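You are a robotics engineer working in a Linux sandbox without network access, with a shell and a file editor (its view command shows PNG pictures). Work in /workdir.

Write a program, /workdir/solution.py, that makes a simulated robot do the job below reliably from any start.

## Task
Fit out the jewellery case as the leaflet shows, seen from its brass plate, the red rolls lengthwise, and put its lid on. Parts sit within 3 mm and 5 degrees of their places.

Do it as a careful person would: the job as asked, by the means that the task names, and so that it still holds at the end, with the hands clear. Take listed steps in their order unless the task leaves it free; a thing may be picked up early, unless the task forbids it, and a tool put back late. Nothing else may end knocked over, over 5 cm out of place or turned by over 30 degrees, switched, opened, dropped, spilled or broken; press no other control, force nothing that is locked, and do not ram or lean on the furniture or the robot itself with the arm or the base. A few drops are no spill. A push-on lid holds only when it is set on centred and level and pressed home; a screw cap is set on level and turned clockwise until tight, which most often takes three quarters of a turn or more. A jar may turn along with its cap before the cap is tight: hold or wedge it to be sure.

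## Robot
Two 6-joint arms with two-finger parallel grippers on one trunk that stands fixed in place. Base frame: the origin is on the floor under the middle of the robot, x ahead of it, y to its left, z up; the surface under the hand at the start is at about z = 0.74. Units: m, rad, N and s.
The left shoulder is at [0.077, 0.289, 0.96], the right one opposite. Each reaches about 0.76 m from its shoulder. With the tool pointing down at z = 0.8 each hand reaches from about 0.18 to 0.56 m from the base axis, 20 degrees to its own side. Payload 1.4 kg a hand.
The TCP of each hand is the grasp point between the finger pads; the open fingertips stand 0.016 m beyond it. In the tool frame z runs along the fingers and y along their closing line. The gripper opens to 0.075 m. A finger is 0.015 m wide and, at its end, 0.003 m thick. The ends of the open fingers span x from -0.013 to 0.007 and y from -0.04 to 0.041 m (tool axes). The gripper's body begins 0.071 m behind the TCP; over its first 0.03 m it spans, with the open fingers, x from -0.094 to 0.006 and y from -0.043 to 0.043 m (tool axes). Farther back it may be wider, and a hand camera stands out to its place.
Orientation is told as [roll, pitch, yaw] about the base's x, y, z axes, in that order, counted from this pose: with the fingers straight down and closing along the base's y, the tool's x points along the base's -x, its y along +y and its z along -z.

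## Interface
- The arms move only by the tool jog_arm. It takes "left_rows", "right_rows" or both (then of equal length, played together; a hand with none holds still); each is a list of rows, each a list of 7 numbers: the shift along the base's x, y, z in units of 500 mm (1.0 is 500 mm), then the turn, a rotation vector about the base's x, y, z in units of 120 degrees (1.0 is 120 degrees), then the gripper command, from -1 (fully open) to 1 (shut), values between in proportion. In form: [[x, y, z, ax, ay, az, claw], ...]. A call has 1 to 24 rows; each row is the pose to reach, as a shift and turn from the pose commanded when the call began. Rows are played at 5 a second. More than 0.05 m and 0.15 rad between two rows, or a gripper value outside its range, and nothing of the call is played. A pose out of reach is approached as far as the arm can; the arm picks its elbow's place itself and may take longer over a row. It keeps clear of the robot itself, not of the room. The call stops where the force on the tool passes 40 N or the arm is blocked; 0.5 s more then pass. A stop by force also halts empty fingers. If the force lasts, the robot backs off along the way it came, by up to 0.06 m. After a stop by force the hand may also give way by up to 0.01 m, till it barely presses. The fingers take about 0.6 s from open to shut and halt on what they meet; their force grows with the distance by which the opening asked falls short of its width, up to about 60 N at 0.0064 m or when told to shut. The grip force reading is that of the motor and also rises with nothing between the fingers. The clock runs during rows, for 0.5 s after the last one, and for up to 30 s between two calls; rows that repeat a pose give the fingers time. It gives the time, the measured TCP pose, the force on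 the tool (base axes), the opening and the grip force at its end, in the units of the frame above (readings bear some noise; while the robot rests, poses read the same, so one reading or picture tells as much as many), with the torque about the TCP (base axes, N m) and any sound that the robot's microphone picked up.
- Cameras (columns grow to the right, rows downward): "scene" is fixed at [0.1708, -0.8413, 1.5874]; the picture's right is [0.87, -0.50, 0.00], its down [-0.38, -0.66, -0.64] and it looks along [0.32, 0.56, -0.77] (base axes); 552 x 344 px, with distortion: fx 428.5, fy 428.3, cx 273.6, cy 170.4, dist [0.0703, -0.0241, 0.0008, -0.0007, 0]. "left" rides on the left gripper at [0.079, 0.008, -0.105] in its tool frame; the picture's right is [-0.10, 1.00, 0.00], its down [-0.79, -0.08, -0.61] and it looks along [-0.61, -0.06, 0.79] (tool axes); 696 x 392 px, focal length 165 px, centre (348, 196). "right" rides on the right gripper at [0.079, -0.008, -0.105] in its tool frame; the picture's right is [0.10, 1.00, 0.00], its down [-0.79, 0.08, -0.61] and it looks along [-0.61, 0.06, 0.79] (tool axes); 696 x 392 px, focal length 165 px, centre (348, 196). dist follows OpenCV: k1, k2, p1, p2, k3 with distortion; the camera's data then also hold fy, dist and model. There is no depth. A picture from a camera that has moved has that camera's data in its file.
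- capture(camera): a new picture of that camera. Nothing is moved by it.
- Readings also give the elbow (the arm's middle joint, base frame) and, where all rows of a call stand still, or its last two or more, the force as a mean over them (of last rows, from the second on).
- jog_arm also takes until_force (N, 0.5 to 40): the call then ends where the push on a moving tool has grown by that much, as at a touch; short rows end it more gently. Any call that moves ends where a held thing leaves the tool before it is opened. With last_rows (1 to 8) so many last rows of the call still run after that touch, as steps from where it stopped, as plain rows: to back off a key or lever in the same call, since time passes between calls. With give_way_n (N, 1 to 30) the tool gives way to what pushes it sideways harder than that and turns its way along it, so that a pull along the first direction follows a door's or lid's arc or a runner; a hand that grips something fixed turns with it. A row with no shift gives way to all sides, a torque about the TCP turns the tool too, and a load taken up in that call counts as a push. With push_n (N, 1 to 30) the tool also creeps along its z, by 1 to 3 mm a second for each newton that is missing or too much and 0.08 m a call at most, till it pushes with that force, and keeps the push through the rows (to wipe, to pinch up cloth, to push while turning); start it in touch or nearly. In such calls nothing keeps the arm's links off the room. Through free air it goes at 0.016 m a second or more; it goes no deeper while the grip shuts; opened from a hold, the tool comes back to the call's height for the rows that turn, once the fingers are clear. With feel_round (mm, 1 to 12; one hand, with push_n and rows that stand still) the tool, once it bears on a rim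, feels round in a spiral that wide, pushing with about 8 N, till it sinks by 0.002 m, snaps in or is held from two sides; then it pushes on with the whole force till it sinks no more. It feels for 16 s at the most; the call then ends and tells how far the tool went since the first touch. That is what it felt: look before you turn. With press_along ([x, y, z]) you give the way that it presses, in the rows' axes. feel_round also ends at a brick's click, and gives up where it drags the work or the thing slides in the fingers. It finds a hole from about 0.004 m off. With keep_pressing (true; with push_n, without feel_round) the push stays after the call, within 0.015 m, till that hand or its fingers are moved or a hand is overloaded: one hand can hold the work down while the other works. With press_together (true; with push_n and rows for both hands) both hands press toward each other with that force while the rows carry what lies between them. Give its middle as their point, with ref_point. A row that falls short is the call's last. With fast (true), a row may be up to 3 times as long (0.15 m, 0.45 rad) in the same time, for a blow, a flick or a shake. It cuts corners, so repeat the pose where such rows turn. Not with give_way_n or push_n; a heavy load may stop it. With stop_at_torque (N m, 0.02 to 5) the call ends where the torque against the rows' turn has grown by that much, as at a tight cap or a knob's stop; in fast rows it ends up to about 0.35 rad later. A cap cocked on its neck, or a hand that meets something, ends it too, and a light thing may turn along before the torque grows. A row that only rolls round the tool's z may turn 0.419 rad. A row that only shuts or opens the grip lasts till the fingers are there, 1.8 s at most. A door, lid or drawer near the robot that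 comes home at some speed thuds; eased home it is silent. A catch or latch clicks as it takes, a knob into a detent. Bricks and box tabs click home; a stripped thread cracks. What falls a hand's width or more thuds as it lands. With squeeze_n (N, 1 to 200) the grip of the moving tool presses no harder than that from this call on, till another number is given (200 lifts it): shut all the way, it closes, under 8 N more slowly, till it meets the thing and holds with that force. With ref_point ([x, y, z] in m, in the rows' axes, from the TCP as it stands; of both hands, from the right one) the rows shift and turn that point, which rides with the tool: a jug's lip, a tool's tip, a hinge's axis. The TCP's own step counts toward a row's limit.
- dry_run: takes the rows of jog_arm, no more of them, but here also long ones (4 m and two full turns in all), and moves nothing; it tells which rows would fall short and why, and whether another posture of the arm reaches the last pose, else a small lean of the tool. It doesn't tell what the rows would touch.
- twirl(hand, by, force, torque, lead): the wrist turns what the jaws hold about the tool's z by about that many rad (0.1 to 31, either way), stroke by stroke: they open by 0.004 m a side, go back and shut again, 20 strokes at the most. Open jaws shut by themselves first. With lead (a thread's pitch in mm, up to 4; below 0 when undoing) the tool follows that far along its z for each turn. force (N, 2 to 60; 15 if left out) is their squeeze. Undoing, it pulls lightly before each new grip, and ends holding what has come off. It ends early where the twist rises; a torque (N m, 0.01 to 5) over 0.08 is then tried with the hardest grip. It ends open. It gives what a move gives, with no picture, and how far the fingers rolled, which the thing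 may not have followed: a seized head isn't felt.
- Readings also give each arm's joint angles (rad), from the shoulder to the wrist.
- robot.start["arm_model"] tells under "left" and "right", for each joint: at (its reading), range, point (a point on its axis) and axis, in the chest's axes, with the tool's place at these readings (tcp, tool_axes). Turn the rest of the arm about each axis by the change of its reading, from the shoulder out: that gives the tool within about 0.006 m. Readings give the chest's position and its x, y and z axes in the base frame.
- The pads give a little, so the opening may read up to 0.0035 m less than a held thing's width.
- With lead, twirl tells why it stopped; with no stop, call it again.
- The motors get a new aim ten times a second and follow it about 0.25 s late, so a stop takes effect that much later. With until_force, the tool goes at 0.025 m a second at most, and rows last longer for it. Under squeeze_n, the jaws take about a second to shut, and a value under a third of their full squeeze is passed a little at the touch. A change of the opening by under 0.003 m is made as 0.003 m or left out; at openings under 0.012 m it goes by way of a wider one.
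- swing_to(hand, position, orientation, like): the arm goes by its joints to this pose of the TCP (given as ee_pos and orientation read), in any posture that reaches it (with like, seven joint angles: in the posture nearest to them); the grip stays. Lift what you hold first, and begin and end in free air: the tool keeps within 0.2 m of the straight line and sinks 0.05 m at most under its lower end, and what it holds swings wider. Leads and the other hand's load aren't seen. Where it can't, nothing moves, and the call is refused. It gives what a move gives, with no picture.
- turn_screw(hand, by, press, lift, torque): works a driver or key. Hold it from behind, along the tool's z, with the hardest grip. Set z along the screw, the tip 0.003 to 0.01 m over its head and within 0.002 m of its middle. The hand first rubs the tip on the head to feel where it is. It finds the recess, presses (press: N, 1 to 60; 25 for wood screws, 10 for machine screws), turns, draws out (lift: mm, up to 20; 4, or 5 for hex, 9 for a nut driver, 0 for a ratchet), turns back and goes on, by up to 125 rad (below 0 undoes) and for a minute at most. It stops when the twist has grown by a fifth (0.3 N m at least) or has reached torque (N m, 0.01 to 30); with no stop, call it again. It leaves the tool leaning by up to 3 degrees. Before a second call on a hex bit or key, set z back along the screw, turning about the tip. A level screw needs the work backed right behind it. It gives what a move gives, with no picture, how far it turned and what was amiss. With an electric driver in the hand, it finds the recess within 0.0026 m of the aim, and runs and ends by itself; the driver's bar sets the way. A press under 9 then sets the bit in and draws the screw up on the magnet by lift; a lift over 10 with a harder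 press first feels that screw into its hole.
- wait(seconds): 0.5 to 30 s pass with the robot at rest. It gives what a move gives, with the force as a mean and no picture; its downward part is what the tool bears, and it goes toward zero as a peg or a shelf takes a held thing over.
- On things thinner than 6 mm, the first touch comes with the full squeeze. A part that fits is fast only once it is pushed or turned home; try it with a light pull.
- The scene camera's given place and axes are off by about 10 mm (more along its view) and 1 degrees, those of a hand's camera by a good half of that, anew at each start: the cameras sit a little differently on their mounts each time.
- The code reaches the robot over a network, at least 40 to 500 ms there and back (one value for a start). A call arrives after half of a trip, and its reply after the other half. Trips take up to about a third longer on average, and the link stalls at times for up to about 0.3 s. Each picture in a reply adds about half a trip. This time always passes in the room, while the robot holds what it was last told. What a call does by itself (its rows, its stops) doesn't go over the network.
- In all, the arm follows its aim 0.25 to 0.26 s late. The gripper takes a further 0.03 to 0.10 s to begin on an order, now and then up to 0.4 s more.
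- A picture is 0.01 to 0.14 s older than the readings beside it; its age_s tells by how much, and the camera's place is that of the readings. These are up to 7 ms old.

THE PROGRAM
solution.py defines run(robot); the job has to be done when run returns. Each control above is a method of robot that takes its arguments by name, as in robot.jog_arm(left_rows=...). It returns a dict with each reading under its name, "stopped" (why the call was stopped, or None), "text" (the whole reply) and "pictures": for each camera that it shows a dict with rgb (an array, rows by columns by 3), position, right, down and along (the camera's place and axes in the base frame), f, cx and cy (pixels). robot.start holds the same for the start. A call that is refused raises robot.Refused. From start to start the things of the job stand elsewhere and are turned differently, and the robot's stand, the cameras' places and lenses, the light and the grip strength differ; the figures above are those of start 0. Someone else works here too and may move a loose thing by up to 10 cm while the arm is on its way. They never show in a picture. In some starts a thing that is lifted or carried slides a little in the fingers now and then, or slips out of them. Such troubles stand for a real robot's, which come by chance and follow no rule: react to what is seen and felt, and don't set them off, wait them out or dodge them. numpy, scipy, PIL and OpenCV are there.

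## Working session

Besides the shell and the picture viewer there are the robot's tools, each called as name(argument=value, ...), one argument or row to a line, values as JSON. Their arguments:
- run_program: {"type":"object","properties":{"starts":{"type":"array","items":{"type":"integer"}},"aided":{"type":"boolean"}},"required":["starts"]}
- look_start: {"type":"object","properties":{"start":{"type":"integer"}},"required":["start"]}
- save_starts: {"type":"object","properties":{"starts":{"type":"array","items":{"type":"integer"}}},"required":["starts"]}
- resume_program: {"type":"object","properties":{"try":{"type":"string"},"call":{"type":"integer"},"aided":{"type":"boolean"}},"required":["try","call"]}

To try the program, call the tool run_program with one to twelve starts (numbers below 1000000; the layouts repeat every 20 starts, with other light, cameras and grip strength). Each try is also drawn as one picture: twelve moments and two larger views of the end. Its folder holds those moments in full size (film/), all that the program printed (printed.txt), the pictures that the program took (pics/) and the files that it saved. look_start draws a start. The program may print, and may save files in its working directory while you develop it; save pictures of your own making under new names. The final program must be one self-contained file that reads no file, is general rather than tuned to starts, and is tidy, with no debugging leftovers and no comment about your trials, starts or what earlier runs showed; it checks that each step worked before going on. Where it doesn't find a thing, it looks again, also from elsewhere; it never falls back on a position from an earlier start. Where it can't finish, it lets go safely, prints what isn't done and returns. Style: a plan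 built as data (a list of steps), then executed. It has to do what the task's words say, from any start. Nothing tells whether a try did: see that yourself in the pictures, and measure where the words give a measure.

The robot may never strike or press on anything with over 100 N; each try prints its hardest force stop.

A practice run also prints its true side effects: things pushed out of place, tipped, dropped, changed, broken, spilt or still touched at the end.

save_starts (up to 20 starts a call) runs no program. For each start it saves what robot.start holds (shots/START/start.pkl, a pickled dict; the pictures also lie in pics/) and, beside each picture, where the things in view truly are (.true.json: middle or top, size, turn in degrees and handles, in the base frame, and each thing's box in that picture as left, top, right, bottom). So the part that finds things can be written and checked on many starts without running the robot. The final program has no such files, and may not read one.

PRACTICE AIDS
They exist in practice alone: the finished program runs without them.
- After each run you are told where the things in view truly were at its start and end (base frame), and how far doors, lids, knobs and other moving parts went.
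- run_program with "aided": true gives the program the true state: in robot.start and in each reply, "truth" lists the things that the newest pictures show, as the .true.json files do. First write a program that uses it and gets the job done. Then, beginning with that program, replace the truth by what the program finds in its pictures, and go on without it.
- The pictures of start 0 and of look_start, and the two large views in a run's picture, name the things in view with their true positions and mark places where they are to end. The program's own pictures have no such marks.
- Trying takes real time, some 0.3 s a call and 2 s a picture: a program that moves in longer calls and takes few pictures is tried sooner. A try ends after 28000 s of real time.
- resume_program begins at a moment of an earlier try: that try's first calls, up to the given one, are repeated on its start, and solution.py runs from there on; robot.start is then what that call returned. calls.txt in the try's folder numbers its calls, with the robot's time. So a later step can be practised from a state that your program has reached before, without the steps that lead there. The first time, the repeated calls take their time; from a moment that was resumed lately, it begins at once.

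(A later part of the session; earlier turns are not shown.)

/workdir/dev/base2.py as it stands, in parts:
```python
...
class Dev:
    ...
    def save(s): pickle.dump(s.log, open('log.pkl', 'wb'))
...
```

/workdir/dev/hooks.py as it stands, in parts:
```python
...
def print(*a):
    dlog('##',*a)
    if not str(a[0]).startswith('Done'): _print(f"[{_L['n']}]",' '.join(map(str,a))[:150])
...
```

```bash
cd /workdir; ls runs/023_start1008; cat > dev/ends.py <<'E'
import sys,numpy as np
# per line: start, then x y yaw (mm, deg) of case, long, short, short, red, red, green, blue, blue, lid
P=29.64
seats=[([(0,0)],0,180)]+[([(-P,0),(P,0)],90,180)]*2+[([(-2*P,P),(2*P,P)],0,180)]*2+[([(0,P)],0,90)]+[([(-2*P,-P),(2*P,-P)],0,90)]*2+[([(0,0)],0,180)]
for l in sys.stdin:
    v=list(map(float,l.split())); a=np.array(v[1:]).reshape(-1,3); t=np.radians(a[0,2])
    R=np.array([[np.cos(t),-np.sin(t)],[np.sin(t),np.cos(t)]]); loc=(a[1:,:2]-a[0,:2])@R
    d=[min(np.hypot(*(p-np.array(s))) for s in S) for p,(S,_,_) in zip(loc,seats)]
    y=[abs((q-a[0,2]-o+per/2)%per-per/2) for q,(_,o,per) in zip(a[1:,2],seats)]
    print(int(v[0]),len(d),'worst %.1f mm, %.0f deg'%(max(d),max(y)))
E
python dev/ends.py <<'E'
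1000 525 -246 66 524 -246 -114 513 -272 156 536 -219 156 521 -181 -114 474 -287 66 497 -234 -24 529 -311 -114 576 -203 157 525 -246 -114
1001 510 -126 105 509 -126 -75 517 -154 -165 501 -98 -165 465 -76 -75 496 -191 106 481 -133 -165 523 -62 105 554 -175 -165 510 -126 -75
1002 531 -155 84 530 -155 -96 527 -184 174 533 -126 174 508 -93 -96 494 -210 84 501 -152 174 553 -216 84 566 -100 84 531 -156 84
1003 432 -144 -96 432 -144 -96 435 -115 -6 429 -173 174 456 -206 84 468 -88 -96 461 -147 84 408 -83 -5 398 -200 84 433 -145 84
1004 470 -195 29 470 -194 -151 444 -208 119 495 -180 119 508 -140 -151 404 -197 -151 456 -169 -61 433 -248 29 536 -191 119 470 -195 29
1005 444 -124 -1 444 -123 -1 415 -122 -91 473 -123 -91 504 -95 179 385 -92 179 445 -94 179 384 -152 -92 502 -153 -1 445 -122 179
1006 522 -140 151 522 -141 -29 548 -155 -119 496 -127 61 457 -138 151 560 -195 -29 508 -166 -119 588 -143 -29 485 -87 62 523 -140 151
1007 519 -164 -14 519 -163 -14 491 -156 -104 547 -170 -104 584 -150 -14 469 -121 -14 526 -135 76 455 -177 166 570 -206 166 519 -163 166
1008 521 -166 8 521 -165 -172 492 -170 -82 550 -162 -82 575 -128 -172 459 -145 -172 516 -137 8 466 -202 -173 583 -187 -82 521 -165 -172
1009 445 -158 -87 446 -158 -87 444 -129 3 447 -187 -177 478 -215 93 472 -97 93 475 -157 -87 413 -101 -177 418 -219 -87 446 -159 -87
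E
```

```text
calls.txt
film
film.png
pics
printed.txt
solution.py
1000 9 worst 1.6 mm, 1 deg
1001 9 worst 1.5 mm, 1 deg
1002 9 worst 1.7 mm, 0 deg
1003 9 worst 1.7 mm, 1 deg
1004 9 worst 1.7 mm, 0 deg
1005 9 worst 2.2 mm, 1 deg
1006 9 worst 1.7 mm, 1 deg
1007 9 worst 1.6 mm, 0 deg
1008 9 worst 1.7 mm, 1 deg
1009 9 worst 1.4 mm, 0 deg
```

View /workdir/runs/023_start1008/film.png

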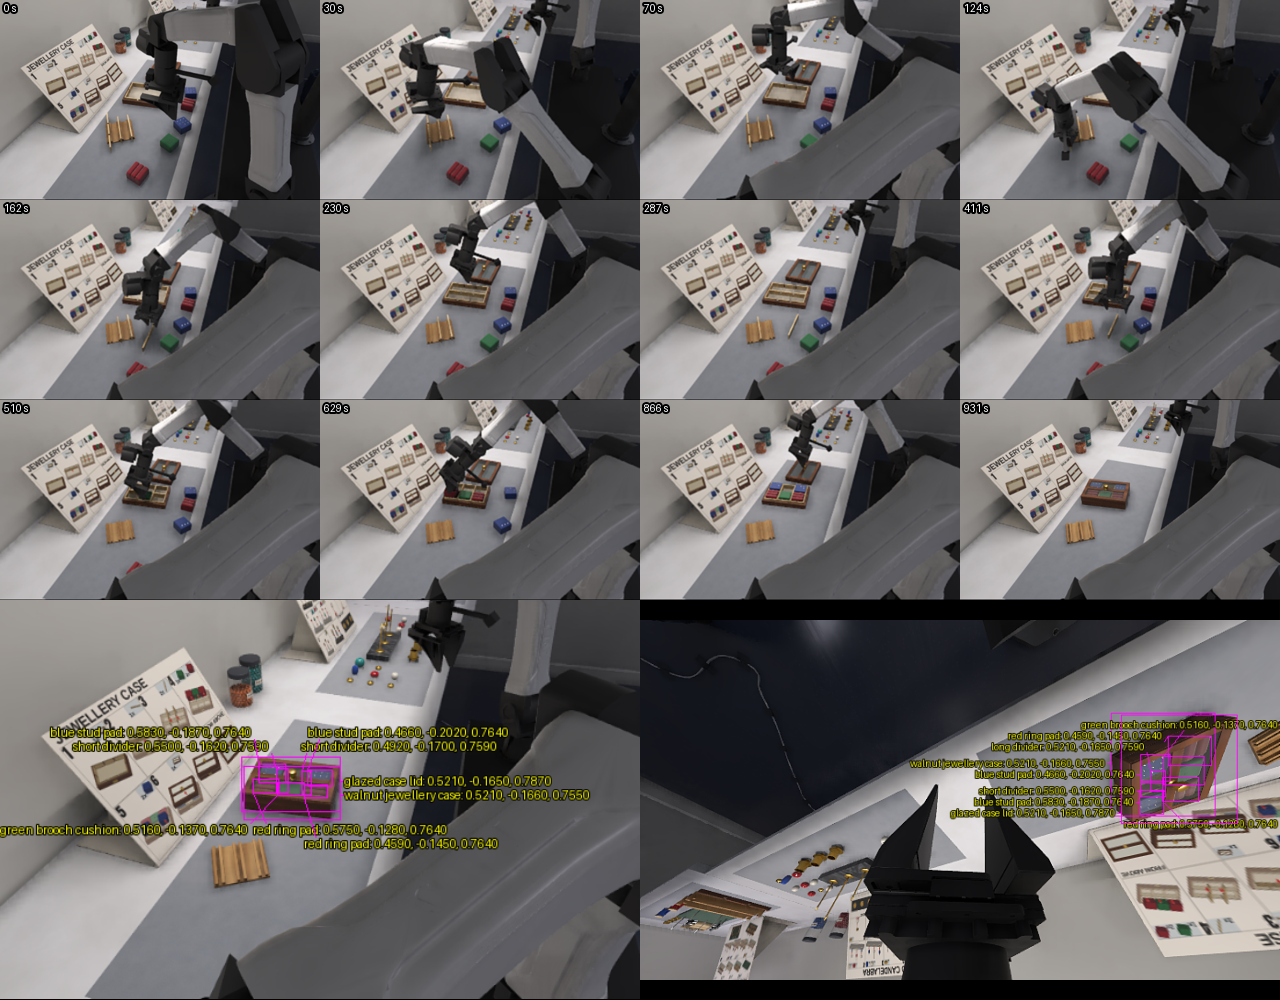

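run_program(
  starts=[1010,1011,1012,1013,1014,1015,1016,1017,1018,1019],
  aided=false,
)

```text
start 1010: the program ran to its end; ended at 728 s after 326 calls; force stops 0; side effects: none; picture: runs/024_start1010/film.png
truly, at the start (base frame, m): walnut jewellery case middle [0.509, -0.303, 0.755], turned -98.0 degrees; long divider middle [0.587, 0.018, 0.757], turned -93.0 degrees; short divider middle [0.507, 0.022, 0.757], turned -93.0 degrees; short divider middle [0.547, 0.02, 0.757], turned -93.0 degrees; red ring pad middle [0.55, -0.133, 0.757], turned 171.0 degrees; red ring pad middle [0.36, -0.135, 0.757], turned -163.0 degrees; green brooch cushion middle [0.309, -0.017, 0.757], turned 101.0 degrees; blue stud pad middle [0.359, -0.34, 0.757], turned 5.0 degrees; blue stud pad middle [0.383, -0.477, 0.757], turned -123.0 degrees; glazed case lid middle [0.532, -0.656, 0.764], turned -90.0 degrees; green reel middle [0.37, 0.6, 0.75], turned -80.0 degrees; yellow carton middle [0.48, 0.58, 0.751], turned -95.0 degrees; pink postal box right front ear middle [0.303, 0.732, 0.741], turned to -0.0 degrees (shut 90.0, open 0.0); pink postal box right side middle [0.393, 0.732, 0.741], turned to 0.0 degrees (shut 90.0, open 0.0)
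truly, at the end (base frame, m): walnut jewellery case middle [0.509, -0.305, 0.755], turned -99.0 degrees; long divider middle [0.51, -0.305, 0.759], turned -99.0 degrees; short divider middle [0.514, -0.276, 0.759], turned 171.0 degrees; short divider middle [0.505, -0.333, 0.759], turned 171.0 degrees; red ring pad middle [0.531, -0.367, 0.764], turned 81.0 degrees; red ring pad middle [0.547, -0.252, 0.764], turned -99.0 degrees; green brooch cushion middle [0.539, -0.309, 0.764], turned 81.0 degrees; blue stud pad middle [0.489, -0.242, 0.764], turned -9.0 degrees; blue stud pad middle [0.471, -0.358, 0.764], turned -99.0 degrees; glazed case lid middle [0.51, -0.305, 0.787], turned -99.0 degrees; yellow carton middle [0.48, 0.58, 0.751], turned -95.0 degrees; pink postal box right side middle [0.393, 0.732, 0.741], turned to 0.0 degrees (shut 90.0, open 0.0); pink postal box right back ear middle [0.481, 0.732, 0.741], turned to 0.0 degrees (shut 90.0, open 0.0); pink postal box middle [0.393, 0.85, 0.741], turned -90.0 degrees; pink postal box right lid wing middle [0.567, 0.742, 0.741], turned to 0.0 degrees (shut 90.0, open 0.0)
truly, parts that move: pink postal box right front ear turns from 90 (shut) to 0 (open) degrees: -0 at the start, -0 to -0 on the way, -0 at the end; pink postal box right side turns from 90 (shut) to 0 (open) degrees: 0 at the start, 0 to 0 on the way, 0 at the end; pink postal box right back ear turns from 90 (shut) to 0 (open) degrees: 0 at the start, 0 to 0 on the way, 0 at the end; pink postal box right lid wing turns from 90 (shut) to 0 (open) degrees: 0 at the start, 0 to 0 on the way, 0 at the end
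Done: find the case and its parts
Done: find the brass plate
Done: fit the long divider
Done: fit the left short divider
Not yet home: the short divider is 25 mm off its seat
Done: fit the right short divider
Done: fit the green cushion, back middle
Done: fit the red pad, back left
Done: fit the red pad, back right
Done: fit the blue pad, front left
Done: fit the blue pad, front right
Done: fit the lid
Done: take the hands clear

start 1011: the program ran to its end; ended at 1068 s after 430 calls; force stops 0; side effects: none; picture: runs/024_start1011/film.png
truly, at the start (base frame, m): walnut jewellery case middle [0.484, -0.24, 0.755], turned 10.0 degrees; long divider middle [0.604, 0.03, 0.757], turned -97.0 degrees; short divider middle [0.524, 0.04, 0.757], turned -97.0 degrees; short divider middle [0.564, 0.035, 0.757], turned -97.0 degrees; red ring pad middle [0.426, 0.013, 0.757], turned -166.0 degrees; red ring pad middle [0.392, -0.491, 0.757], turned 18.0 degrees; green brooch cushion middle [0.361, 0.128, 0.757], turned 45.0 degrees; blue stud pad middle [0.327, -0.076, 0.757], turned -170.0 degrees; blue stud pad middle [0.293, 0.028, 0.757], turned 124.0 degrees; glazed case lid middle [0.572, -0.503, 0.764], turned -109.0 degrees; green reel middle [0.37, 0.7, 0.75], turned -80.0 degrees; divider rack middle [0.564, 0.035, 0.746], turned -97.0 degrees; yellow carton middle [0.48, 0.68, 0.751], turned -95.0 degrees
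truly, at the end (base frame, m): walnut jewellery case middle [0.486, -0.241, 0.755], turned 10.0 degrees; long divider middle [0.486, -0.24, 0.759], turned -170.0 degrees; short divider middle [0.458, -0.245, 0.759], turned -80.0 degrees; short divider middle [0.515, -0.234, 0.759], turned -80.0 degrees; red ring pad middle [0.539, -0.2, 0.764], turned -170.0 degrees; red ring pad middle [0.423, -0.221, 0.764], turned 10.0 degrees; green brooch cushion middle [0.481, -0.211, 0.764], turned 10.0 degrees; blue stud pad middle [0.433, -0.279, 0.764], turned -170.0 degrees; blue stud pad middle [0.55, -0.258, 0.764], turned 100.0 degrees; glazed case lid middle [0.487, -0.24, 0.787], turned -170.0 degrees; green reel middle [0.37, 0.7, 0.75], turned -80.0 degrees; pink postal box right front ear middle [0.303, 0.832, 0.741], turned to -0.0 degrees (shut 90.0, open 0.0); pink postal box right side middle [0.393, 0.832, 0.741], turned to 0.0 degrees (shut 90.0, open 0.0); pink postal box right back ear middle [0.481, 0.832, 0.741], turned to 0.0 degrees (shut 90.0, open 0.0)
truly, parts that move: pink postal box right front ear turns from 90 (shut) to 0 (open) degrees: -0 at the start, -0 to -0 on the way, -0 at the end; pink postal box right side turns from 90 (shut) to 0 (open) degrees: 0 at the start, 0 to 0 on the way, 0 at the end; pink postal box right back ear turns from 90 (shut) to 0 (open) degrees: 0 at the start, 0 to 0 on the way, 0 at the end
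Done: find the case and its parts
Done: find the brass plate
Done: fit the long divider
Trying again: the fingers shut to 17 mm on the short divider
Trying again: the fingers shut to 0 mm on the short divider
Trying again: the fingers shut to 0 mm on the short divider
Trying again: the fingers shut to 18 mm on the short divider
Trying again: the fingers shut to 0 mm on the short divider
Done: fit the left short divider
Done: fit the right short divider
Done: fit the green cushion, back middle
Done: fit the red pad, back left
Done: fit the red pad, back right
Done: fit the blue pad, front left
Done: fit the blue pad, front right
Done: fit the lid
Done: take the hands clear

start 1012: the program ran to its end; ended at 654 s after 286 calls; force stops 0; side effects: none; picture: runs/024_start1012/film.png
truly, at the start (base frame, m): walnut jewellery case middle [0.496, -0.229, 0.755], turned -174.0 degrees; long divider middle [0.569, -0.001, 0.757], turned -80.0 degrees; short divider middle [0.491, -0.015, 0.757], turned -80.0 degrees; short divider middle [0.53, -0.008, 0.757], turned -80.0 degrees; red ring pad middle [0.375, -0.014, 0.757], turned 144.0 degrees; red ring pad middle [0.325, -0.283, 0.757], turned 99.0 degrees; green brooch cushion middle [0.408, 0.136, 0.757], turned 55.0 degrees; blue stud pad middle [0.426, -0.533, 0.757], turned -108.0 degrees; blue stud pad middle [0.339, -0.43, 0.757], turned 64.0 degrees; glazed case lid middle [0.534, -0.403, 0.764], turned -178.0 degrees; green reel middle [0.37, 0.6, 0.75], turned -80.0 degrees; yellow carton middle [0.48, 0.58, 0.751], turned -95.0 degrees; pink postal box right front ear middle [0.303, 0.732, 0.741], turned to -0.0 degrees (shut 90.0, open 0.0); pink postal box right side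 middle [0.393, 0.732, 0.741], turned to 0.0 degrees (shut 90.0, open 0.0); divider rack middle [0.53, -0.008, 0.746], turned -80.0 degrees; pink postal box right back ear middle [0.481, 0.732, 0.741], turned to 0.0 degrees (shut 90.0, open 0.0)
truly, at the end (base frame, m): walnut jewellery case middle [0.497, -0.228, 0.755], turned -174.0 degrees; long divider middle [0.498, -0.229, 0.759], turned 6.0 degrees; short divider middle [0.527, -0.226, 0.759], turned -84.0 degrees; short divider middle [0.468, -0.233, 0.759], turned -84.0 degrees; red ring pad middle [0.442, -0.265, 0.764], turned -173.0 degrees; red ring pad middle [0.56, -0.251, 0.764], turned -174.0 degrees; green brooch cushion middle [0.501, -0.258, 0.764], turned 6.0 degrees; blue stud pad middle [0.435, -0.207, 0.764], turned -83.0 degrees; blue stud pad middle [0.552, -0.193, 0.764], turned 96.0 degrees; glazed case lid middle [0.497, -0.23, 0.787], turned -174.0 degrees; pink postal box right front ear middle [0.303, 0.732, 0.741], turned to -0.0 degrees (shut 90.0, open 0.0); pink postal box right side middle [0.393, 0.732, 0.741], turned to 0.0 degrees (shut 90.0, open 0.0); pink postal box inner wall middle [0.256, 0.85, 0.741], turned to 0.0 degrees (shut 90.0, open 0.0); pink postal box wall top middle [0.28, 0.85, 0.741], turned to -0.0 degrees (shut 90.0, open 0.0); pink postal box front wall middle [0.305, 0.85, 0.741], turned to -0.0 degrees (shut 90.0, open 0.0); pink postal box middle [0.393, 0.85, 0.741], turned -90.0 degrees
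truly, parts that move: pink postal box right front ear turns from 90 (shut) to 0 (open) degrees: -0 at the start, -0 to -0 on the way, -0 at the end; pink postal box right side turns from 90 (shut) to 0 (open) degrees: 0 at the start, 0 to 0 on the way, 0 at the end; pink postal box right back ear turns from 90 (shut) to 0 (open) degrees: 0 at the start, 0 to 0 on the way, 0 at the end; pink postal box inner wall turns from 90 (shut) to 0 (open) degrees: 0 at the start, 0 to 0 on the way, 0 at the end; pink postal box wall top turns from 90 (shut) to 0 (open) degrees: -0 at the start, -0 to -0 on the way, -0 at the end; pink postal box front wall turns from 90 (shut) to 0 (open) degrees: -0 at the start, -0 to -0 on the way, -0 at the end; pink postal box right lid wing turns from 90 (shut) to 0 (open) degrees: 0 at the start, 0 to 0 on the way, 0 at the end
Done: find the case and its parts
Done: find the brass plate
Not yet home: the long divider is 16 mm off its seat
Done: fit the long divider
Done: fit the left short divider
Done: fit the right short divider
Done: fit the green cushion, back middle
Done: fit the red pad, back left
Done: fit the red pad, back right
Done: fit the blue pad, front left
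Done: fit the blue pad, front right
Done: fit the lid
Done: take the hands clear

start 1013: the program ran to its end; ended at 806 s after 327 calls; force stops 0; side effects: none; picture: runs/024_start1013/film.png
truly, at the start (base frame, m): walnut jewellery case middle [0.524, -0.09, 0.755], turned -74.0 degrees; long divider middle [0.594, 0.257, 0.757], turned -54.0 degrees; short divider middle [0.529, 0.21, 0.757], turned -54.0 degrees; short divider middle [0.561, 0.234, 0.757], turned -54.0 degrees; red ring pad middle [0.369, -0.053, 0.757], turned 156.0 degrees; red ring pad middle [0.356, -0.213, 0.757], turned -27.0 degrees; green brooch cushion middle [0.355, 0.252, 0.757], turned -122.0 degrees; blue stud pad middle [0.41, -0.353, 0.757], turned 45.0 degrees; blue stud pad middle [0.407, 0.127, 0.757], turned 160.0 degrees; glazed case lid middle [0.629, -0.401, 0.764], turned 70.0 degrees; green reel middle [0.42, 0.8, 0.75], turned -80.0 degrees
truly, at the end (base frame, m): walnut jewellery case middle [0.527, -0.092, 0.755], turned -71.0 degrees; long divider middle [0.527, -0.091, 0.759], turned -71.0 degrees; short divider middle [0.518, -0.064, 0.759], turned 19.0 degrees; short divider middle [0.536, -0.119, 0.759], turned 19.0 degrees; red ring pad middle [0.574, -0.137, 0.764], turned 108.0 degrees; red ring pad middle [0.536, -0.027, 0.764], turned -71.0 degrees; green brooch cushion middle [0.555, -0.082, 0.764], turned -161.0 degrees; blue stud pad middle [0.48, -0.046, 0.764], turned 18.0 degrees; blue stud pad middle [0.518, -0.157, 0.764], turned 108.0 degrees; glazed case lid middle [0.527, -0.092, 0.787], turned 108.0 degrees
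Done: find the case and its parts
Done: find the brass plate
Done: fit the long divider
Not yet home: the short divider is 17 mm off its seat
Done: fit the left short divider
Not yet home: the short divider is 16 mm off its seat
Done: fit the right short divider
Done: fit the green cushion, back middle
Done: fit the red pad, back left
Done: fit the red pad, back right
Done: fit the blue pad, front left
Done: fit the blue pad, front right
Done: fit the lid
Done: take the hands clear

start 1014: the program ran to its end; ended at 728 s after 334 calls; force stops 0; side effects: none; picture: runs/024_start1014/film.png
truly, at the start (base frame, m): walnut jewellery case middle [0.393, -0.219, 0.755], turned 88.0 degrees; long divider middle [0.553, 0.018, 0.757], turned -63.0 degrees; short divider middle [0.482, -0.019, 0.757], turned -63.0 degrees; short divider middle [0.518, -0.001, 0.757], turned -63.0 degrees; red ring pad middle [0.394, -0.02, 0.757], turned -93.0 degrees; red ring pad middle [0.265, -0.183, 0.757], turned 167.0 degrees; green brooch cushion middle [0.392, 0.184, 0.757], turned 60.0 degrees; blue stud pad middle [0.546, -0.337, 0.757], turned -104.0 degrees; blue stud pad middle [0.279, -0.052, 0.757], turned 126.0 degrees; glazed case lid middle [0.424, -0.499, 0.764], turned -174.0 degrees; divider rack middle [0.518, -0.001, 0.746], turned -63.0 degrees; leaflet middle [0.714, -0.215, 0.873], turned -90.0 degrees
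truly, at the end (base frame, m): walnut jewellery case middle [0.398, -0.215, 0.755], turned 90.0 degrees; long divider middle [0.397, -0.215, 0.759], turned -90.0 degrees; short divider middle [0.397, -0.244, 0.759], turned 0.0 degrees; short divider middle [0.397, -0.186, 0.759], turned 0.0 degrees; red ring pad middle [0.368, -0.156, 0.764], turned -91.0 degrees; red ring pad middle [0.368, -0.274, 0.764], turned 90.0 degrees; green brooch cushion middle [0.368, -0.215, 0.764], turned 90.0 degrees; blue stud pad middle [0.428, -0.157, 0.764], turned -90.0 degrees; blue stud pad middle [0.427, -0.273, 0.764], turned 0.0 degrees; glazed case lid middle [0.398, -0.216, 0.787], turned -90.0 degrees; green reel middle [0.32, 0.65, 0.75], turned -80.0 degrees; pink postal box right front ear middle [0.253, 0.782, 0.741], turned to -0.0 degrees (shut 90.0, open 0.0); pink postal box right side middle [0.343, 0.782, 0.741], turned to 0.0 degrees (shut 90.0, open 0.0); pink postal box right back ear middle [0.431, 0.782, 0.741], turned to 0.0 degrees (shut 90.0, open 0.0); pink postal box front wall middle [0.255, 0.9, 0.741], turned to -0.0 degrees (shut 90.0, open 0.0); pink postal box wall top middle [0.23, 0.9, 0.741], turned to -0.0 degrees (shut 90.0, open 0.0)
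truly, parts that move: pink postal box right front ear turns from 90 (shut) to 0 (open) degrees: -0 at the start, -0 to -0 on the way, -0 at the end; pink postal box right side turns from 90 (shut) to 0 (open) degrees: 0 at the start, 0 to 0 on the way, 0 at the end; pink postal box front wall turns from 90 (shut) to 0 (open) degrees: -0 at the start, -0 to -0 on the way, -0 at the end; pink postal box right lid wing turns from 90 (shut) to 0 (open) degrees: 0 at the start, 0 to 0 on the way, 0 at the end; pink postal box inner wall turns from 90 (shut) to 0 (open) degrees: 0 at the start, 0 to 0 on the way, 0 at the end; pink postal box right back ear turns from 90 (shut) to 0 (open) degrees: 0 at the start, 0 to 0 on the way, 0 at the end; pink postal box wall top turns from 90 (shut) to 0 (open) degrees: -0 at the start, -0 to -0 on the way, -0 at the end
Done: find the case and its parts
Done: find the brass plate
Done: fit the long divider
Not yet home: the short divider is 23 mm off its seat
Done: fit the left short divider
Not yet home: the short divider is 17 mm off its seat
Not yet home: the short divider is 16 mm off its seat
Done: fit the right short divider
Done: fit the green cushion, back middle
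Done: fit the red pad, back left
Done: fit the red pad, back right
Done: fit the blue pad, front left
Done: fit the blue pad, front right
Done: fit the lid
Done: take the hands clear

start 1015: the program ran to its end; ended at 743 s after 320 calls; force stops 0; side effects: none; picture: runs/024_start1015/film.png
truly, at the start (base frame, m): walnut jewellery case middle [0.526, -0.191, 0.755], turned 2.0 degrees; long divider middle [0.616, 0.076, 0.757], turned -112.0 degrees; short divider middle [0.542, 0.106, 0.757], turned -112.0 degrees; short divider middle [0.579, 0.091, 0.757], turned -112.0 degrees; red ring pad middle [0.435, 0.003, 0.757], turned 35.0 degrees; red ring pad middle [0.342, -0.206, 0.757], turned 100.0 degrees; green brooch cushion middle [0.348, 0.218, 0.757], turned -74.0 degrees; blue stud pad middle [0.382, -0.433, 0.757], turned -178.0 degrees; blue stud pad middle [0.338, -0.073, 0.757], turned 12.0 degrees; glazed case lid middle [0.516, -0.411, 0.764], turned -91.0 degrees; divider rack middle [0.579, 0.091, 0.746], turned -112.0 degrees
truly, at the end (base frame, m): walnut jewellery case middle [0.529, -0.19, 0.755], turned 2.0 degrees; long divider middle [0.529, -0.189, 0.759], turned -178.0 degrees; short divider middle [0.5, -0.19, 0.759], turned -88.0 degrees; short divider middle [0.558, -0.188, 0.759], turned -88.0 degrees; red ring pad middle [0.586, -0.157, 0.764], turned 2.0 degrees; red ring pad middle [0.469, -0.163, 0.764], turned 2.0 degrees; green brooch cushion middle [0.528, -0.16, 0.764], turned -178.0 degrees; blue stud pad middle [0.472, -0.22, 0.764], turned -178.0 degrees; blue stud pad middle [0.588, -0.217, 0.764], turned 2.0 degrees; glazed case lid middle [0.53, -0.189, 0.787], turned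 2.0 degrees; green reel middle [0.37, 0.75, 0.75], turned -80.0 degrees; yellow carton middle [0.48, 0.73, 0.751], turned -95.0 degrees; pink postal box right front ear middle [0.303, 0.882, 0.741], turned to -0.0 degrees (shut 90.0, open 0.0); pink postal box right side middle [0.393, 0.882, 0.741], turned to 0.0 degrees (shut 90.0, open 0.0)
truly, parts that move: pink postal box right front ear turns from 90 (shut) to 0 (open) degrees: -0 at the start, -0 to -0 on the way, -0 at the end; pink postal box right side turns from 90 (shut) to 0 (open) degrees: 0 at the start, 0 to 0 on the way, 0 at the end
Done: find the case and its parts
Done: find the brass plate
Not yet home: the long divider is 16 mm off its seat
Done: fit the long divider
Not yet home: the short divider is 16 mm off its seat
Done: fit the left short divider
Not yet home: the short divider is 17 mm off its seat
Done: fit the right short divider
Done: fit the green cushion, back middle
Done: fit the red pad, back left
Done: fit the red pad, back right
Done: fit the blue pad, front left
Done: fit the blue pad, front right
Done: fit the lid
Done: take the hands clear

start 1016: the program ran to its end; ended at 757 s after 341 calls; force stops 0; side effects: none; picture: runs/024_start1016/film.png
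truly, at the start (base frame, m): walnut jewellery case middle [0.454, -0.2, 0.755], turned 172.0 degrees; long divider middle [0.593, 0.139, 0.757], turned -72.0 degrees; short divider middle [0.516, 0.115, 0.757], turned -72.0 degrees; short divider middle [0.554, 0.127, 0.757], turned -72.0 degrees; red ring pad middle [0.327, -0.009, 0.757], turned 65.0 degrees; red ring pad middle [0.307, -0.347, 0.757], turned 80.0 degrees; green brooch cushion middle [0.365, 0.165, 0.757], turned 153.0 degrees; blue stud pad middle [0.433, -0.362, 0.757], turned 28.0 degrees; blue stud pad middle [0.621, -0.127, 0.757], turned 61.0 degrees; glazed case lid middle [0.408, -0.509, 0.764], turned 6.0 degrees; green reel middle [0.37, 0.7, 0.75], turned -80.0 degrees; yellow carton middle [0.48, 0.68, 0.751], turned -95.0 degrees; divider rack middle [0.554, 0.127, 0.746], turned -72.0 degrees; leaflet middle [0.782, -0.248, 0.873], turned -89.0 degrees; pink postal box right front ear middle [0.303, 0.832, 0.741], turned to -0.0 degrees (shut 90.0, open 0.0)
truly, at the end (base frame, m): walnut jewellery case middle [0.455, -0.2, 0.755], turned 171.0 degrees; long divider middle [0.454, -0.201, 0.759], turned -9.0 degrees; short divider middle [0.425, -0.196, 0.759], turned -99.0 degrees; red ring pad middle [0.392, -0.22, 0.764], turned -9.0 degrees; red ring pad middle [0.509, -0.238, 0.764], turned 171.0 degrees; green brooch cushion middle [0.45, -0.229, 0.764], turned 171.0 degrees; blue stud pad middle [0.518, -0.18, 0.764], turned 81.0 degrees; blue stud pad middle [0.401, -0.162, 0.764], turned 81.0 degrees; glazed case lid middle [0.455, -0.2, 0.787], turned 171.0 degrees
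truly, parts that move: pink postal box right front ear turns from 90 (shut) to 0 (open) degrees: -0 at the start, -0 to -0 on the way, -0 at the end; pink postal box right side turns from 90 (shut) to 0 (open) degrees: 0 at the start, 0 to 0 on the way, 0 at the end; pink postal box right back ear turns from 90 (shut) to 0 (open) degrees: 0 at the start, 0 to 0 on the way, 0 at the end
Done: find the case and its parts
Done: find the brass plate
Done: fit the long divider
Done: fit the left short divider
Done: fit the right short divider
Done: fit the green cushion, back middle
Done: fit the red pad, back left
Done: fit the red pad, back right
Done: fit the blue pad, front left
Done: fit the blue pad, front right
Done: fit the lid
Done: take the hands clear

start 1017: the program ran to its end; ended at 684 s after 317 calls; force stops 0; side effects: none; picture: runs/024_start1017/film.png
truly, at the start (base frame, m): walnut jewellery case middle [0.522, -0.141, 0.755], turned -36.0 degrees; long divider middle [0.54, 0.124, 0.757], turned -72.0 degrees; short divider middle [0.464, 0.1, 0.757], turned -72.0 degrees; short divider middle [0.502, 0.112, 0.757], turned -72.0 degrees; red ring pad middle [0.325, 0.088, 0.757], turned -14.0 degrees; red ring pad middle [0.481, -0.374, 0.757], turned 114.0 degrees; green brooch cushion middle [0.674, 0.171, 0.757], turned 148.0 degrees; blue stud pad middle [0.345, -0.371, 0.757], turned -72.0 degrees; blue stud pad middle [0.317, -0.086, 0.757], turned -153.0 degrees; glazed case lid middle [0.679, -0.467, 0.764], turned -6.0 degrees; green reel middle [0.37, 0.7, 0.75], turned -80.0 degrees; yellow carton middle [0.48, 0.68, 0.751], turned -95.0 degrees; pink postal box right front ear middle [0.303, 0.832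, 0.741], turned to -0.0 degrees (shut 90.0, open 0.0)
truly, at the end (base frame, m): walnut jewellery case middle [0.52, -0.141, 0.755], turned -36.0 degrees; long divider middle [0.521, -0.14, 0.759], turned -36.0 degrees; short divider middle [0.497, -0.123, 0.759], turned -126.0 degrees; short divider middle [0.544, -0.158, 0.759], turned -126.0 degrees; red ring pad middle [0.586, -0.151, 0.764], turned -36.0 degrees; red ring pad middle [0.49, -0.082, 0.764], turned 143.0 degrees; green brooch cushion middle [0.538, -0.116, 0.764], turned 144.0 degrees; blue stud pad middle [0.456, -0.13, 0.764], turned -37.0 degrees; blue stud pad middle [0.55, -0.199, 0.764], turned 144.0 degrees; glazed case lid middle [0.521, -0.141, 0.787], turned -36.0 degrees
truly, parts that move: pink postal box right front ear turns from 90 (shut) to 0 (open) degrees: -0 at the start, -0 to -0 on the way, -0 at the end; pink postal box right side turns from 90 (shut) to 0 (open) degrees: 0 at the start, 0 to 0 on the way, 0 at the end; pink postal box right back ear turns from 90 (shut) to 0 (open) degrees: 0 at the start, 0 to 0 on the way, 0 at the end
Done: find the case and its parts
Done: find the brass plate
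Done: fit the long divider
Done: fit the left short divider
Done: fit the right short divider
Done: fit the green cushion, back middle
Done: fit the red pad, back left
Done: fit the red pad, back right
Done: fit the blue pad, front left
Done: fit the blue pad, front right
Done: fit the lid
Done: take the hands clear

start 1018: the program ran to its end; ended at 853 s after 378 calls; force stops 0; side effects: none; picture: runs/024_start1018/film.png
truly, at the start (base frame, m): walnut jewellery case middle [0.546, -0.268, 0.755], turned 173.0 degrees; long divider middle [0.603, 0.035, 0.757], turned -101.0 degrees; short divider middle [0.524, 0.051, 0.757], turned -101.0 degrees; short divider middle [0.563, 0.043, 0.757], turned -101.0 degrees; red ring pad middle [0.404, 0.056, 0.757], turned -95.0 degrees; red ring pad middle [0.387, -0.359, 0.757], turned -66.0 degrees; green brooch cushion middle [0.498, -0.127, 0.757], turned 106.0 degrees; blue stud pad middle [0.468, -0.421, 0.757], turned 97.0 degrees; blue stud pad middle [0.637, -0.129, 0.757], turned -42.0 degrees; glazed case lid middle [0.608, -0.639, 0.764], turned 128.0 degrees; green reel middle [0.47, 0.6, 0.75], turned -80.0 degrees; yellow carton middle [0.58, 0.58, 0.751], turned -95.0 degrees; pink postal box right front ear middle [0.403, 0.732, 0.741], turned to -0.0 degrees (shut 90.0, open 0.0); pink postal box right side middle [0.493, 0.732, 0.741], turned to 0.0 degrees (shut 90.0, open 0.0)
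truly, at the end (base frame, m): walnut jewellery case middle [0.55, -0.267, 0.755], turned 173.0 degrees; long divider middle [0.55, -0.268, 0.759], turned 173.0 degrees; short divider middle [0.579, -0.271, 0.759], turned -97.0 degrees; short divider middle [0.521, -0.264, 0.759], turned -97.0 degrees; red ring pad middle [0.489, -0.289, 0.764], turned 173.0 degrees; red ring pad middle [0.606, -0.305, 0.764], turned -7.0 degrees; green brooch cushion middle [0.547, -0.296, 0.764], turned 83.0 degrees; blue stud pad middle [0.612, -0.245, 0.764], turned 83.0 degrees; blue stud pad middle [0.496, -0.231, 0.764], turned -6.0 degrees; glazed case lid middle [0.551, -0.267, 0.787], turned 173.0 degrees; green reel middle [0.47, 0.6, 0.75], turned -80.0 degrees; pink postal box right front ear middle [0.403, 0.732, 0.741], turned to -0.0 degrees (shut 90.0, open 0.0); pink postal box right side middle [0.493, 0.732, 0.741], turned to 0.0 degrees (shut 90.0, open 0.0); yellow carton middle [0.58, 0.58, 0.751], turned -95.0 degrees; pink postal box front wall middle [0.405, 0.85, 0.741], turned to -0.0 degrees (shut 90.0, open 0.0)
truly, parts that move: pink postal box right front ear turns from 90 (shut) to 0 (open) degrees: -0 at the start, -0 to -0 on the way, -0 at the end; pink postal box right side turns from 90 (shut) to 0 (open) degrees: 0 at the start, 0 to 0 on the way, 0 at the end; pink postal box front wall turns from 90 (shut) to 0 (open) degrees: -0 at the start, -0 to -0 on the way, -0 at the end; pink postal box inner wall turns from 90 (shut) to 0 (open) degrees: 0 at the start, 0 to 0 on the way, 0 at the end
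Done: find the case and its parts
Done: find the brass plate
Not yet home: the long divider is 17 mm off its seat
Not yet home: the long divider is 16 mm off its seat
Done: fit the long divider
Not yet home: the short divider is 23 mm off its seat
Not yet home: the short divider is 17 mm off its seat
Done: fit the left short divider
Not yet home: the short divider is 17 mm off its seat
Done: fit the right short divider
Done: fit the green cushion, back middle
Done: fit the red pad, back left
Done: fit the red pad, back right
Done: fit the blue pad, front left
Done: fit the blue pad, front right
Done: fit the lid
Done: take the hands clear

start 1019: the program ran to its end; ended at 1041 s after 414 calls; force stops 0; side effects: none; picture: runs/024_start1019/film.png
truly, at the start (base frame, m): walnut jewellery case middle [0.503, -0.167, 0.755], turned -138.0 degrees; long divider middle [0.523, 0.105, 0.757], turned -127.0 degrees; short divider middle [0.459, 0.153, 0.757], turned -127.0 degrees; short divider middle [0.491, 0.129, 0.757], turned -127.0 degrees; red ring pad middle [0.317, 0.238, 0.757], turned 66.0 degrees; red ring pad middle [0.313, -0.338, 0.757], turned -169.0 degrees; green brooch cushion middle [0.374, 0.139, 0.757], turned -83.0 degrees; blue stud pad middle [0.307, -0.236, 0.757], turned -174.0 degrees; blue stud pad middle [0.298, 0.013, 0.757], turned -15.0 degrees; glazed case lid middle [0.456, -0.487, 0.764], turned 74.0 degrees; divider rack middle [0.491, 0.129, 0.746], turned -127.0 degrees
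truly, at the end (base frame, m): walnut jewellery case middle [0.504, -0.174, 0.755], turned -138.0 degrees; long divider middle [0.505, -0.174, 0.759], turned -138.0 degrees; short divider middle [0.527, -0.155, 0.759], turned 132.0 degrees; short divider middle [0.483, -0.194, 0.759], turned 132.0 degrees; red ring pad middle [0.481, -0.236, 0.764], turned 42.0 degrees; red ring pad middle [0.568, -0.157, 0.764], turned -138.0 degrees; green brooch cushion middle [0.524, -0.196, 0.764], turned -138.0 degrees; blue stud pad middle [0.528, -0.113, 0.764], turned -138.0 degrees; blue stud pad middle [0.442, -0.192, 0.764], turned -138.0 degrees; glazed case lid middle [0.505, -0.174, 0.787], turned 42.0 degrees; green reel middle [0.37, 0.75, 0.75], turned -80.0 degrees; yellow carton middle [0.48, 0.73, 0.751], turned -95.0 degrees; pink postal box right front ear middle [0.303, 0.882, 0.741], turned to -0.0 degrees (shut 90.0, open 0.0)
truly, parts that move: pink postal box right front ear turns from 90 (shut) to 0 (open) degrees: -0 at the start, -0 to -0 on the way, -0 at the end
Done: find the case and its parts
Done: find the brass plate
Not yet home: the long divider is 17 mm off its seat
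Not yet home: the long divider is 17 mm off its seat
Not yet home: the long divider is 17 mm off its seat
Not yet home: the long divider is 16 mm off its seat
Done: fit the long divider
Done: fit the left short divider
Not yet home: the short divider is 18 mm off its seat
Not yet home: the short divider is 18 mm off its seat
Done: fit the right short divider
Done: fit the green cushion, back middle
Done: fit the red pad, back left
Done: fit the red pad, back right
Done: fit the blue pad, front left
Done: fit the blue pad, front right
Trying again: the right arm's move ended early: stopped in row 8 (right hand): the held thing left the tool; the commanded pose is now the measured one
Done: fit the lid
Done: take the hands clear
```

```bash
cd /workdir && md5sum solution.py final_023.py && ls runs | tail -22 && ls runs/024_start1016 && ls runs/024_start1016/pics | tail -30 && cat runs/024_start1016/printed.txt && echo ------- && cat runs/024_start1011/printed.txt
```

```text
7236c91731efdcf081febe2bf35acb34  solution.py
7236c91731efdcf081febe2bf35acb34  final_023.py
022_start78
022_start87
023_start1000
023_start1001
023_start1002
023_start1003
023_start1004
023_start1005
023_start1006
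023_start1007
023_start1008
023_start1009
024_start1010
024_start1011
024_start1012
024_start1013
024_start1014
024_start1015
024_start1016
024_start1017
024_start1018
024_start1019
calls.txt
film
film.png
pics
printed.txt
solution.py
292_right.json
292_right.png
294_right.json
294_right.png
297_right.json
297_right.png
310_right.json
310_right.png
312_right.json
312_right.png
326_right.json
326_right.png
328_right.json
328_right.png
331_right.json
331_right.png
352_right.json
352_right.png
355_right.json
355_right.png
362_right.json
362_right.png
365_right.json
365_right.png
367_right.json
367_right.png
372_right.json
372_right.png
384_right.json
384_right.png
Done: find the case and its parts
Done: find the brass plate
Done: fit the long divider
Done: fit the left short divider
Done: fit the right short divider
Done: fit the green cushion, back middle
Done: fit the red pad, back left
Done: fit the red pad, back right
Done: fit the blue pad, front left
Done: fit the blue pad, front right
Done: fit the lid
Done: take the hands clear
-------
Done: find the case and its parts
Done: find the brass plate
Done: fit the long divider
Trying again: the fingers shut to 17 mm on the short divider
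Trying again: the fingers shut to 0 mm on the short divider
Trying again: the fingers shut to 0 mm on the short divider
Trying again: the fingers shut to 18 mm on the short divider
Trying again: the fingers shut to 0 mm on the short divider
Done: fit the left short divider
Done: fit the right short divider
Done: fit the green cushion, back middle
Done: fit the red pad, back left
Done: fit the red pad, back right
Done: fit the blue pad, front left
Done: fit the blue pad, front right
Done: fit the lid
Done: take the hands clear
```

View /workdir/runs/024_start1016/film.png

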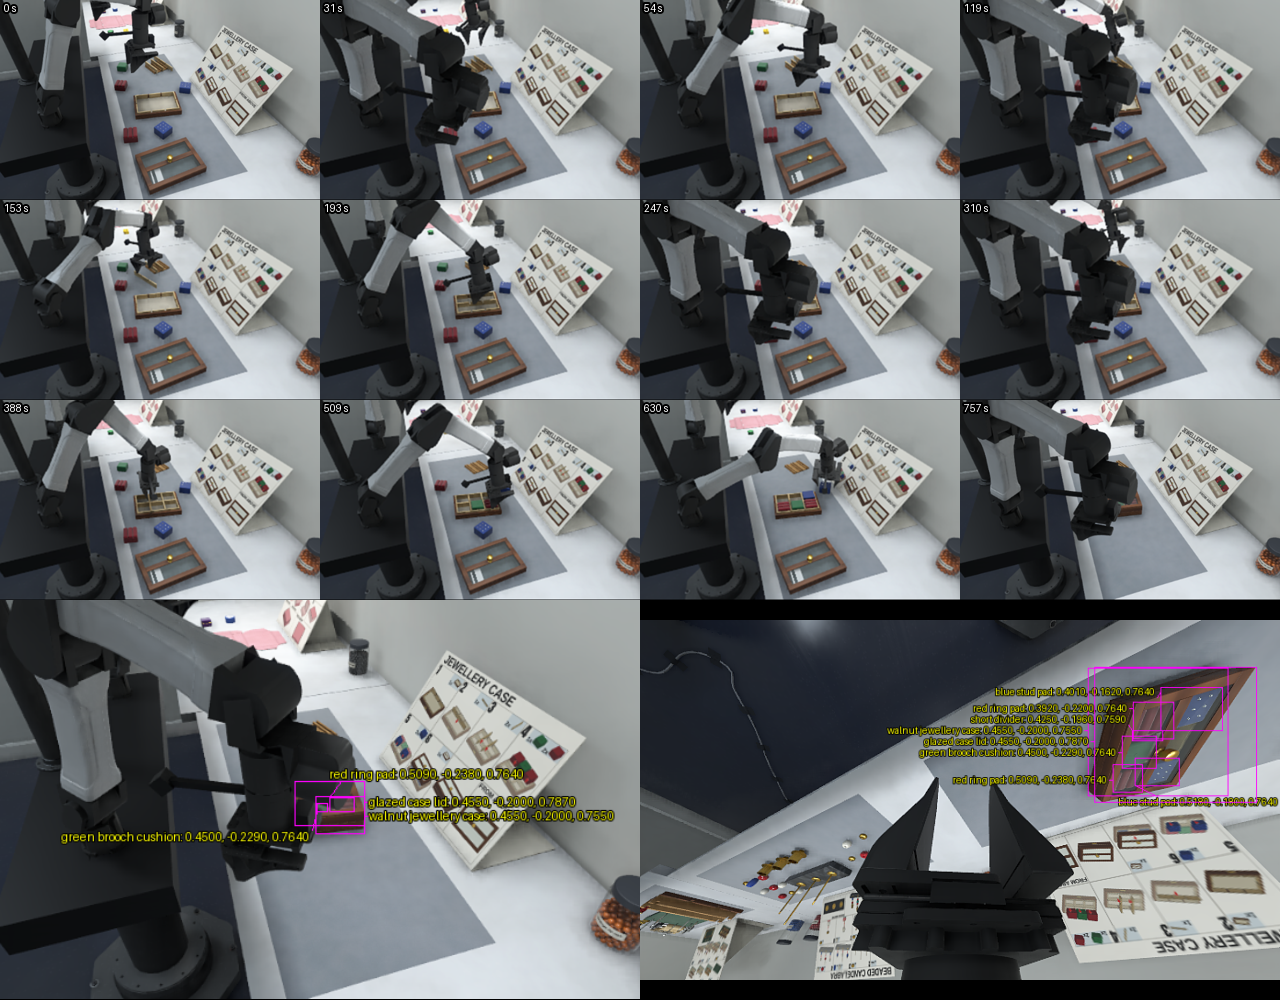

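```bash
cd /workdir && ls runs/024_start1016/film && python3 -c "
from PIL import Image
ims=[Image.open(f'runs/024_start1016/pics/{n}_right.png').convert('RGB') for n in ('297','312','331','352')]
W,H=ims[0].size
o=Image.new('RGB',(2*W,2*H))
for i,m in enumerate(ims): o.paste(m,((i%2)*W,(i//2)*H))
o.save('dev/chk1016.png')
"; for d in runs/023_start10* runs/024_start10*; do echo "== $d"; grep -v '^Done' $d/printed.txt; done
```

```text
00_0s.png
01_31s.png
02_54s.png
03_119s.png
04_153s.png
05_193s.png
06_247s.png
07_310s.png
08_388s.png
09_509s.png
10_630s.png
11_757s.png
== runs/023_start1000
Not yet home: the short divider is 23 mm off its seat
== runs/023_start1001
== runs/023_start1002
== runs/023_start1003
Not yet home: the long divider is 20 mm off its seat
Not yet home: the short divider is 17 mm off its seat
Not yet home: the short divider is 18 mm off its seat
== runs/023_start1004
Not yet home: the long divider is 15 mm off its seat
== runs/023_start1005
Not yet home: the long divider is 16 mm off its seat
Not yet home: the short divider is 17 mm off its seat
== runs/023_start1006
Not yet home: the short divider is 24 mm off its seat
Not yet home: the short divider is 12 mm off its seat
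== runs/023_start1007
Not yet home: the long divider is 16 mm off its seat
Not yet home: the short divider is 17 mm off its seat
== runs/023_start1008
Not yet home: the long divider is 17 mm off its seat
Trying again: the red pad did not go in
== runs/023_start1009
Not yet home: the long divider is 27 mm off its seat
Not yet home: the short divider is 17 mm off its seat
== runs/024_start1010
Not yet home: the short divider is 25 mm off its seat
== runs/024_start1011
Trying again: the fingers shut to 17 mm on the short divider
Trying again: the fingers shut to 0 mm on the short divider
Trying again: the fingers shut to 0 mm on the short divider
Trying again: the fingers shut to 18 mm on the short divider
Trying again: the fingers shut to 0 mm on the short divider
== runs/024_start1012
Not yet home: the long divider is 16 mm off its seat
== runs/024_start1013
Not yet home: the short divider is 17 mm off its seat
Not yet home: the short divider is 16 mm off its seat
== runs/024_start1014
Not yet home: the short divider is 23 mm off its seat
Not yet home: the short divider is 17 mm off its seat
Not yet home: the short divider is 16 mm off its seat
== runs/024_start1015
Not yet home: the long divider is 16 mm off its seat
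Not yet home: the short divider is 16 mm off its seat
Not yet home: the short divider is 17 mm off its seat
== runs/024_start1016
== runs/024_start1017
== runs/024_start1018
Not yet home: the long divider is 17 mm off its seat
Not yet home: the long divider is 16 mm off its seat
Not yet home: the short divider is 23 mm off its seat
Not yet home: the short divider is 17 mm off its seat
Not yet home: the short divider is 17 mm off its seat
== runs/024_start1019
Not yet home: the long divider is 17 mm off its seat
Not yet home: the long divider is 17 mm off its seat
Not yet home: the long divider is 17 mm off its seat
Not yet home: the long divider is 16 mm off its seat
Not yet home: the short divider is 18 mm off its seat
Not yet home: the short divider is 18 mm off its seat
Trying again: the right arm's move ended early: stopped in row 8 (right hand): the held thing left the tool; the commanded pose is now the measured one
```

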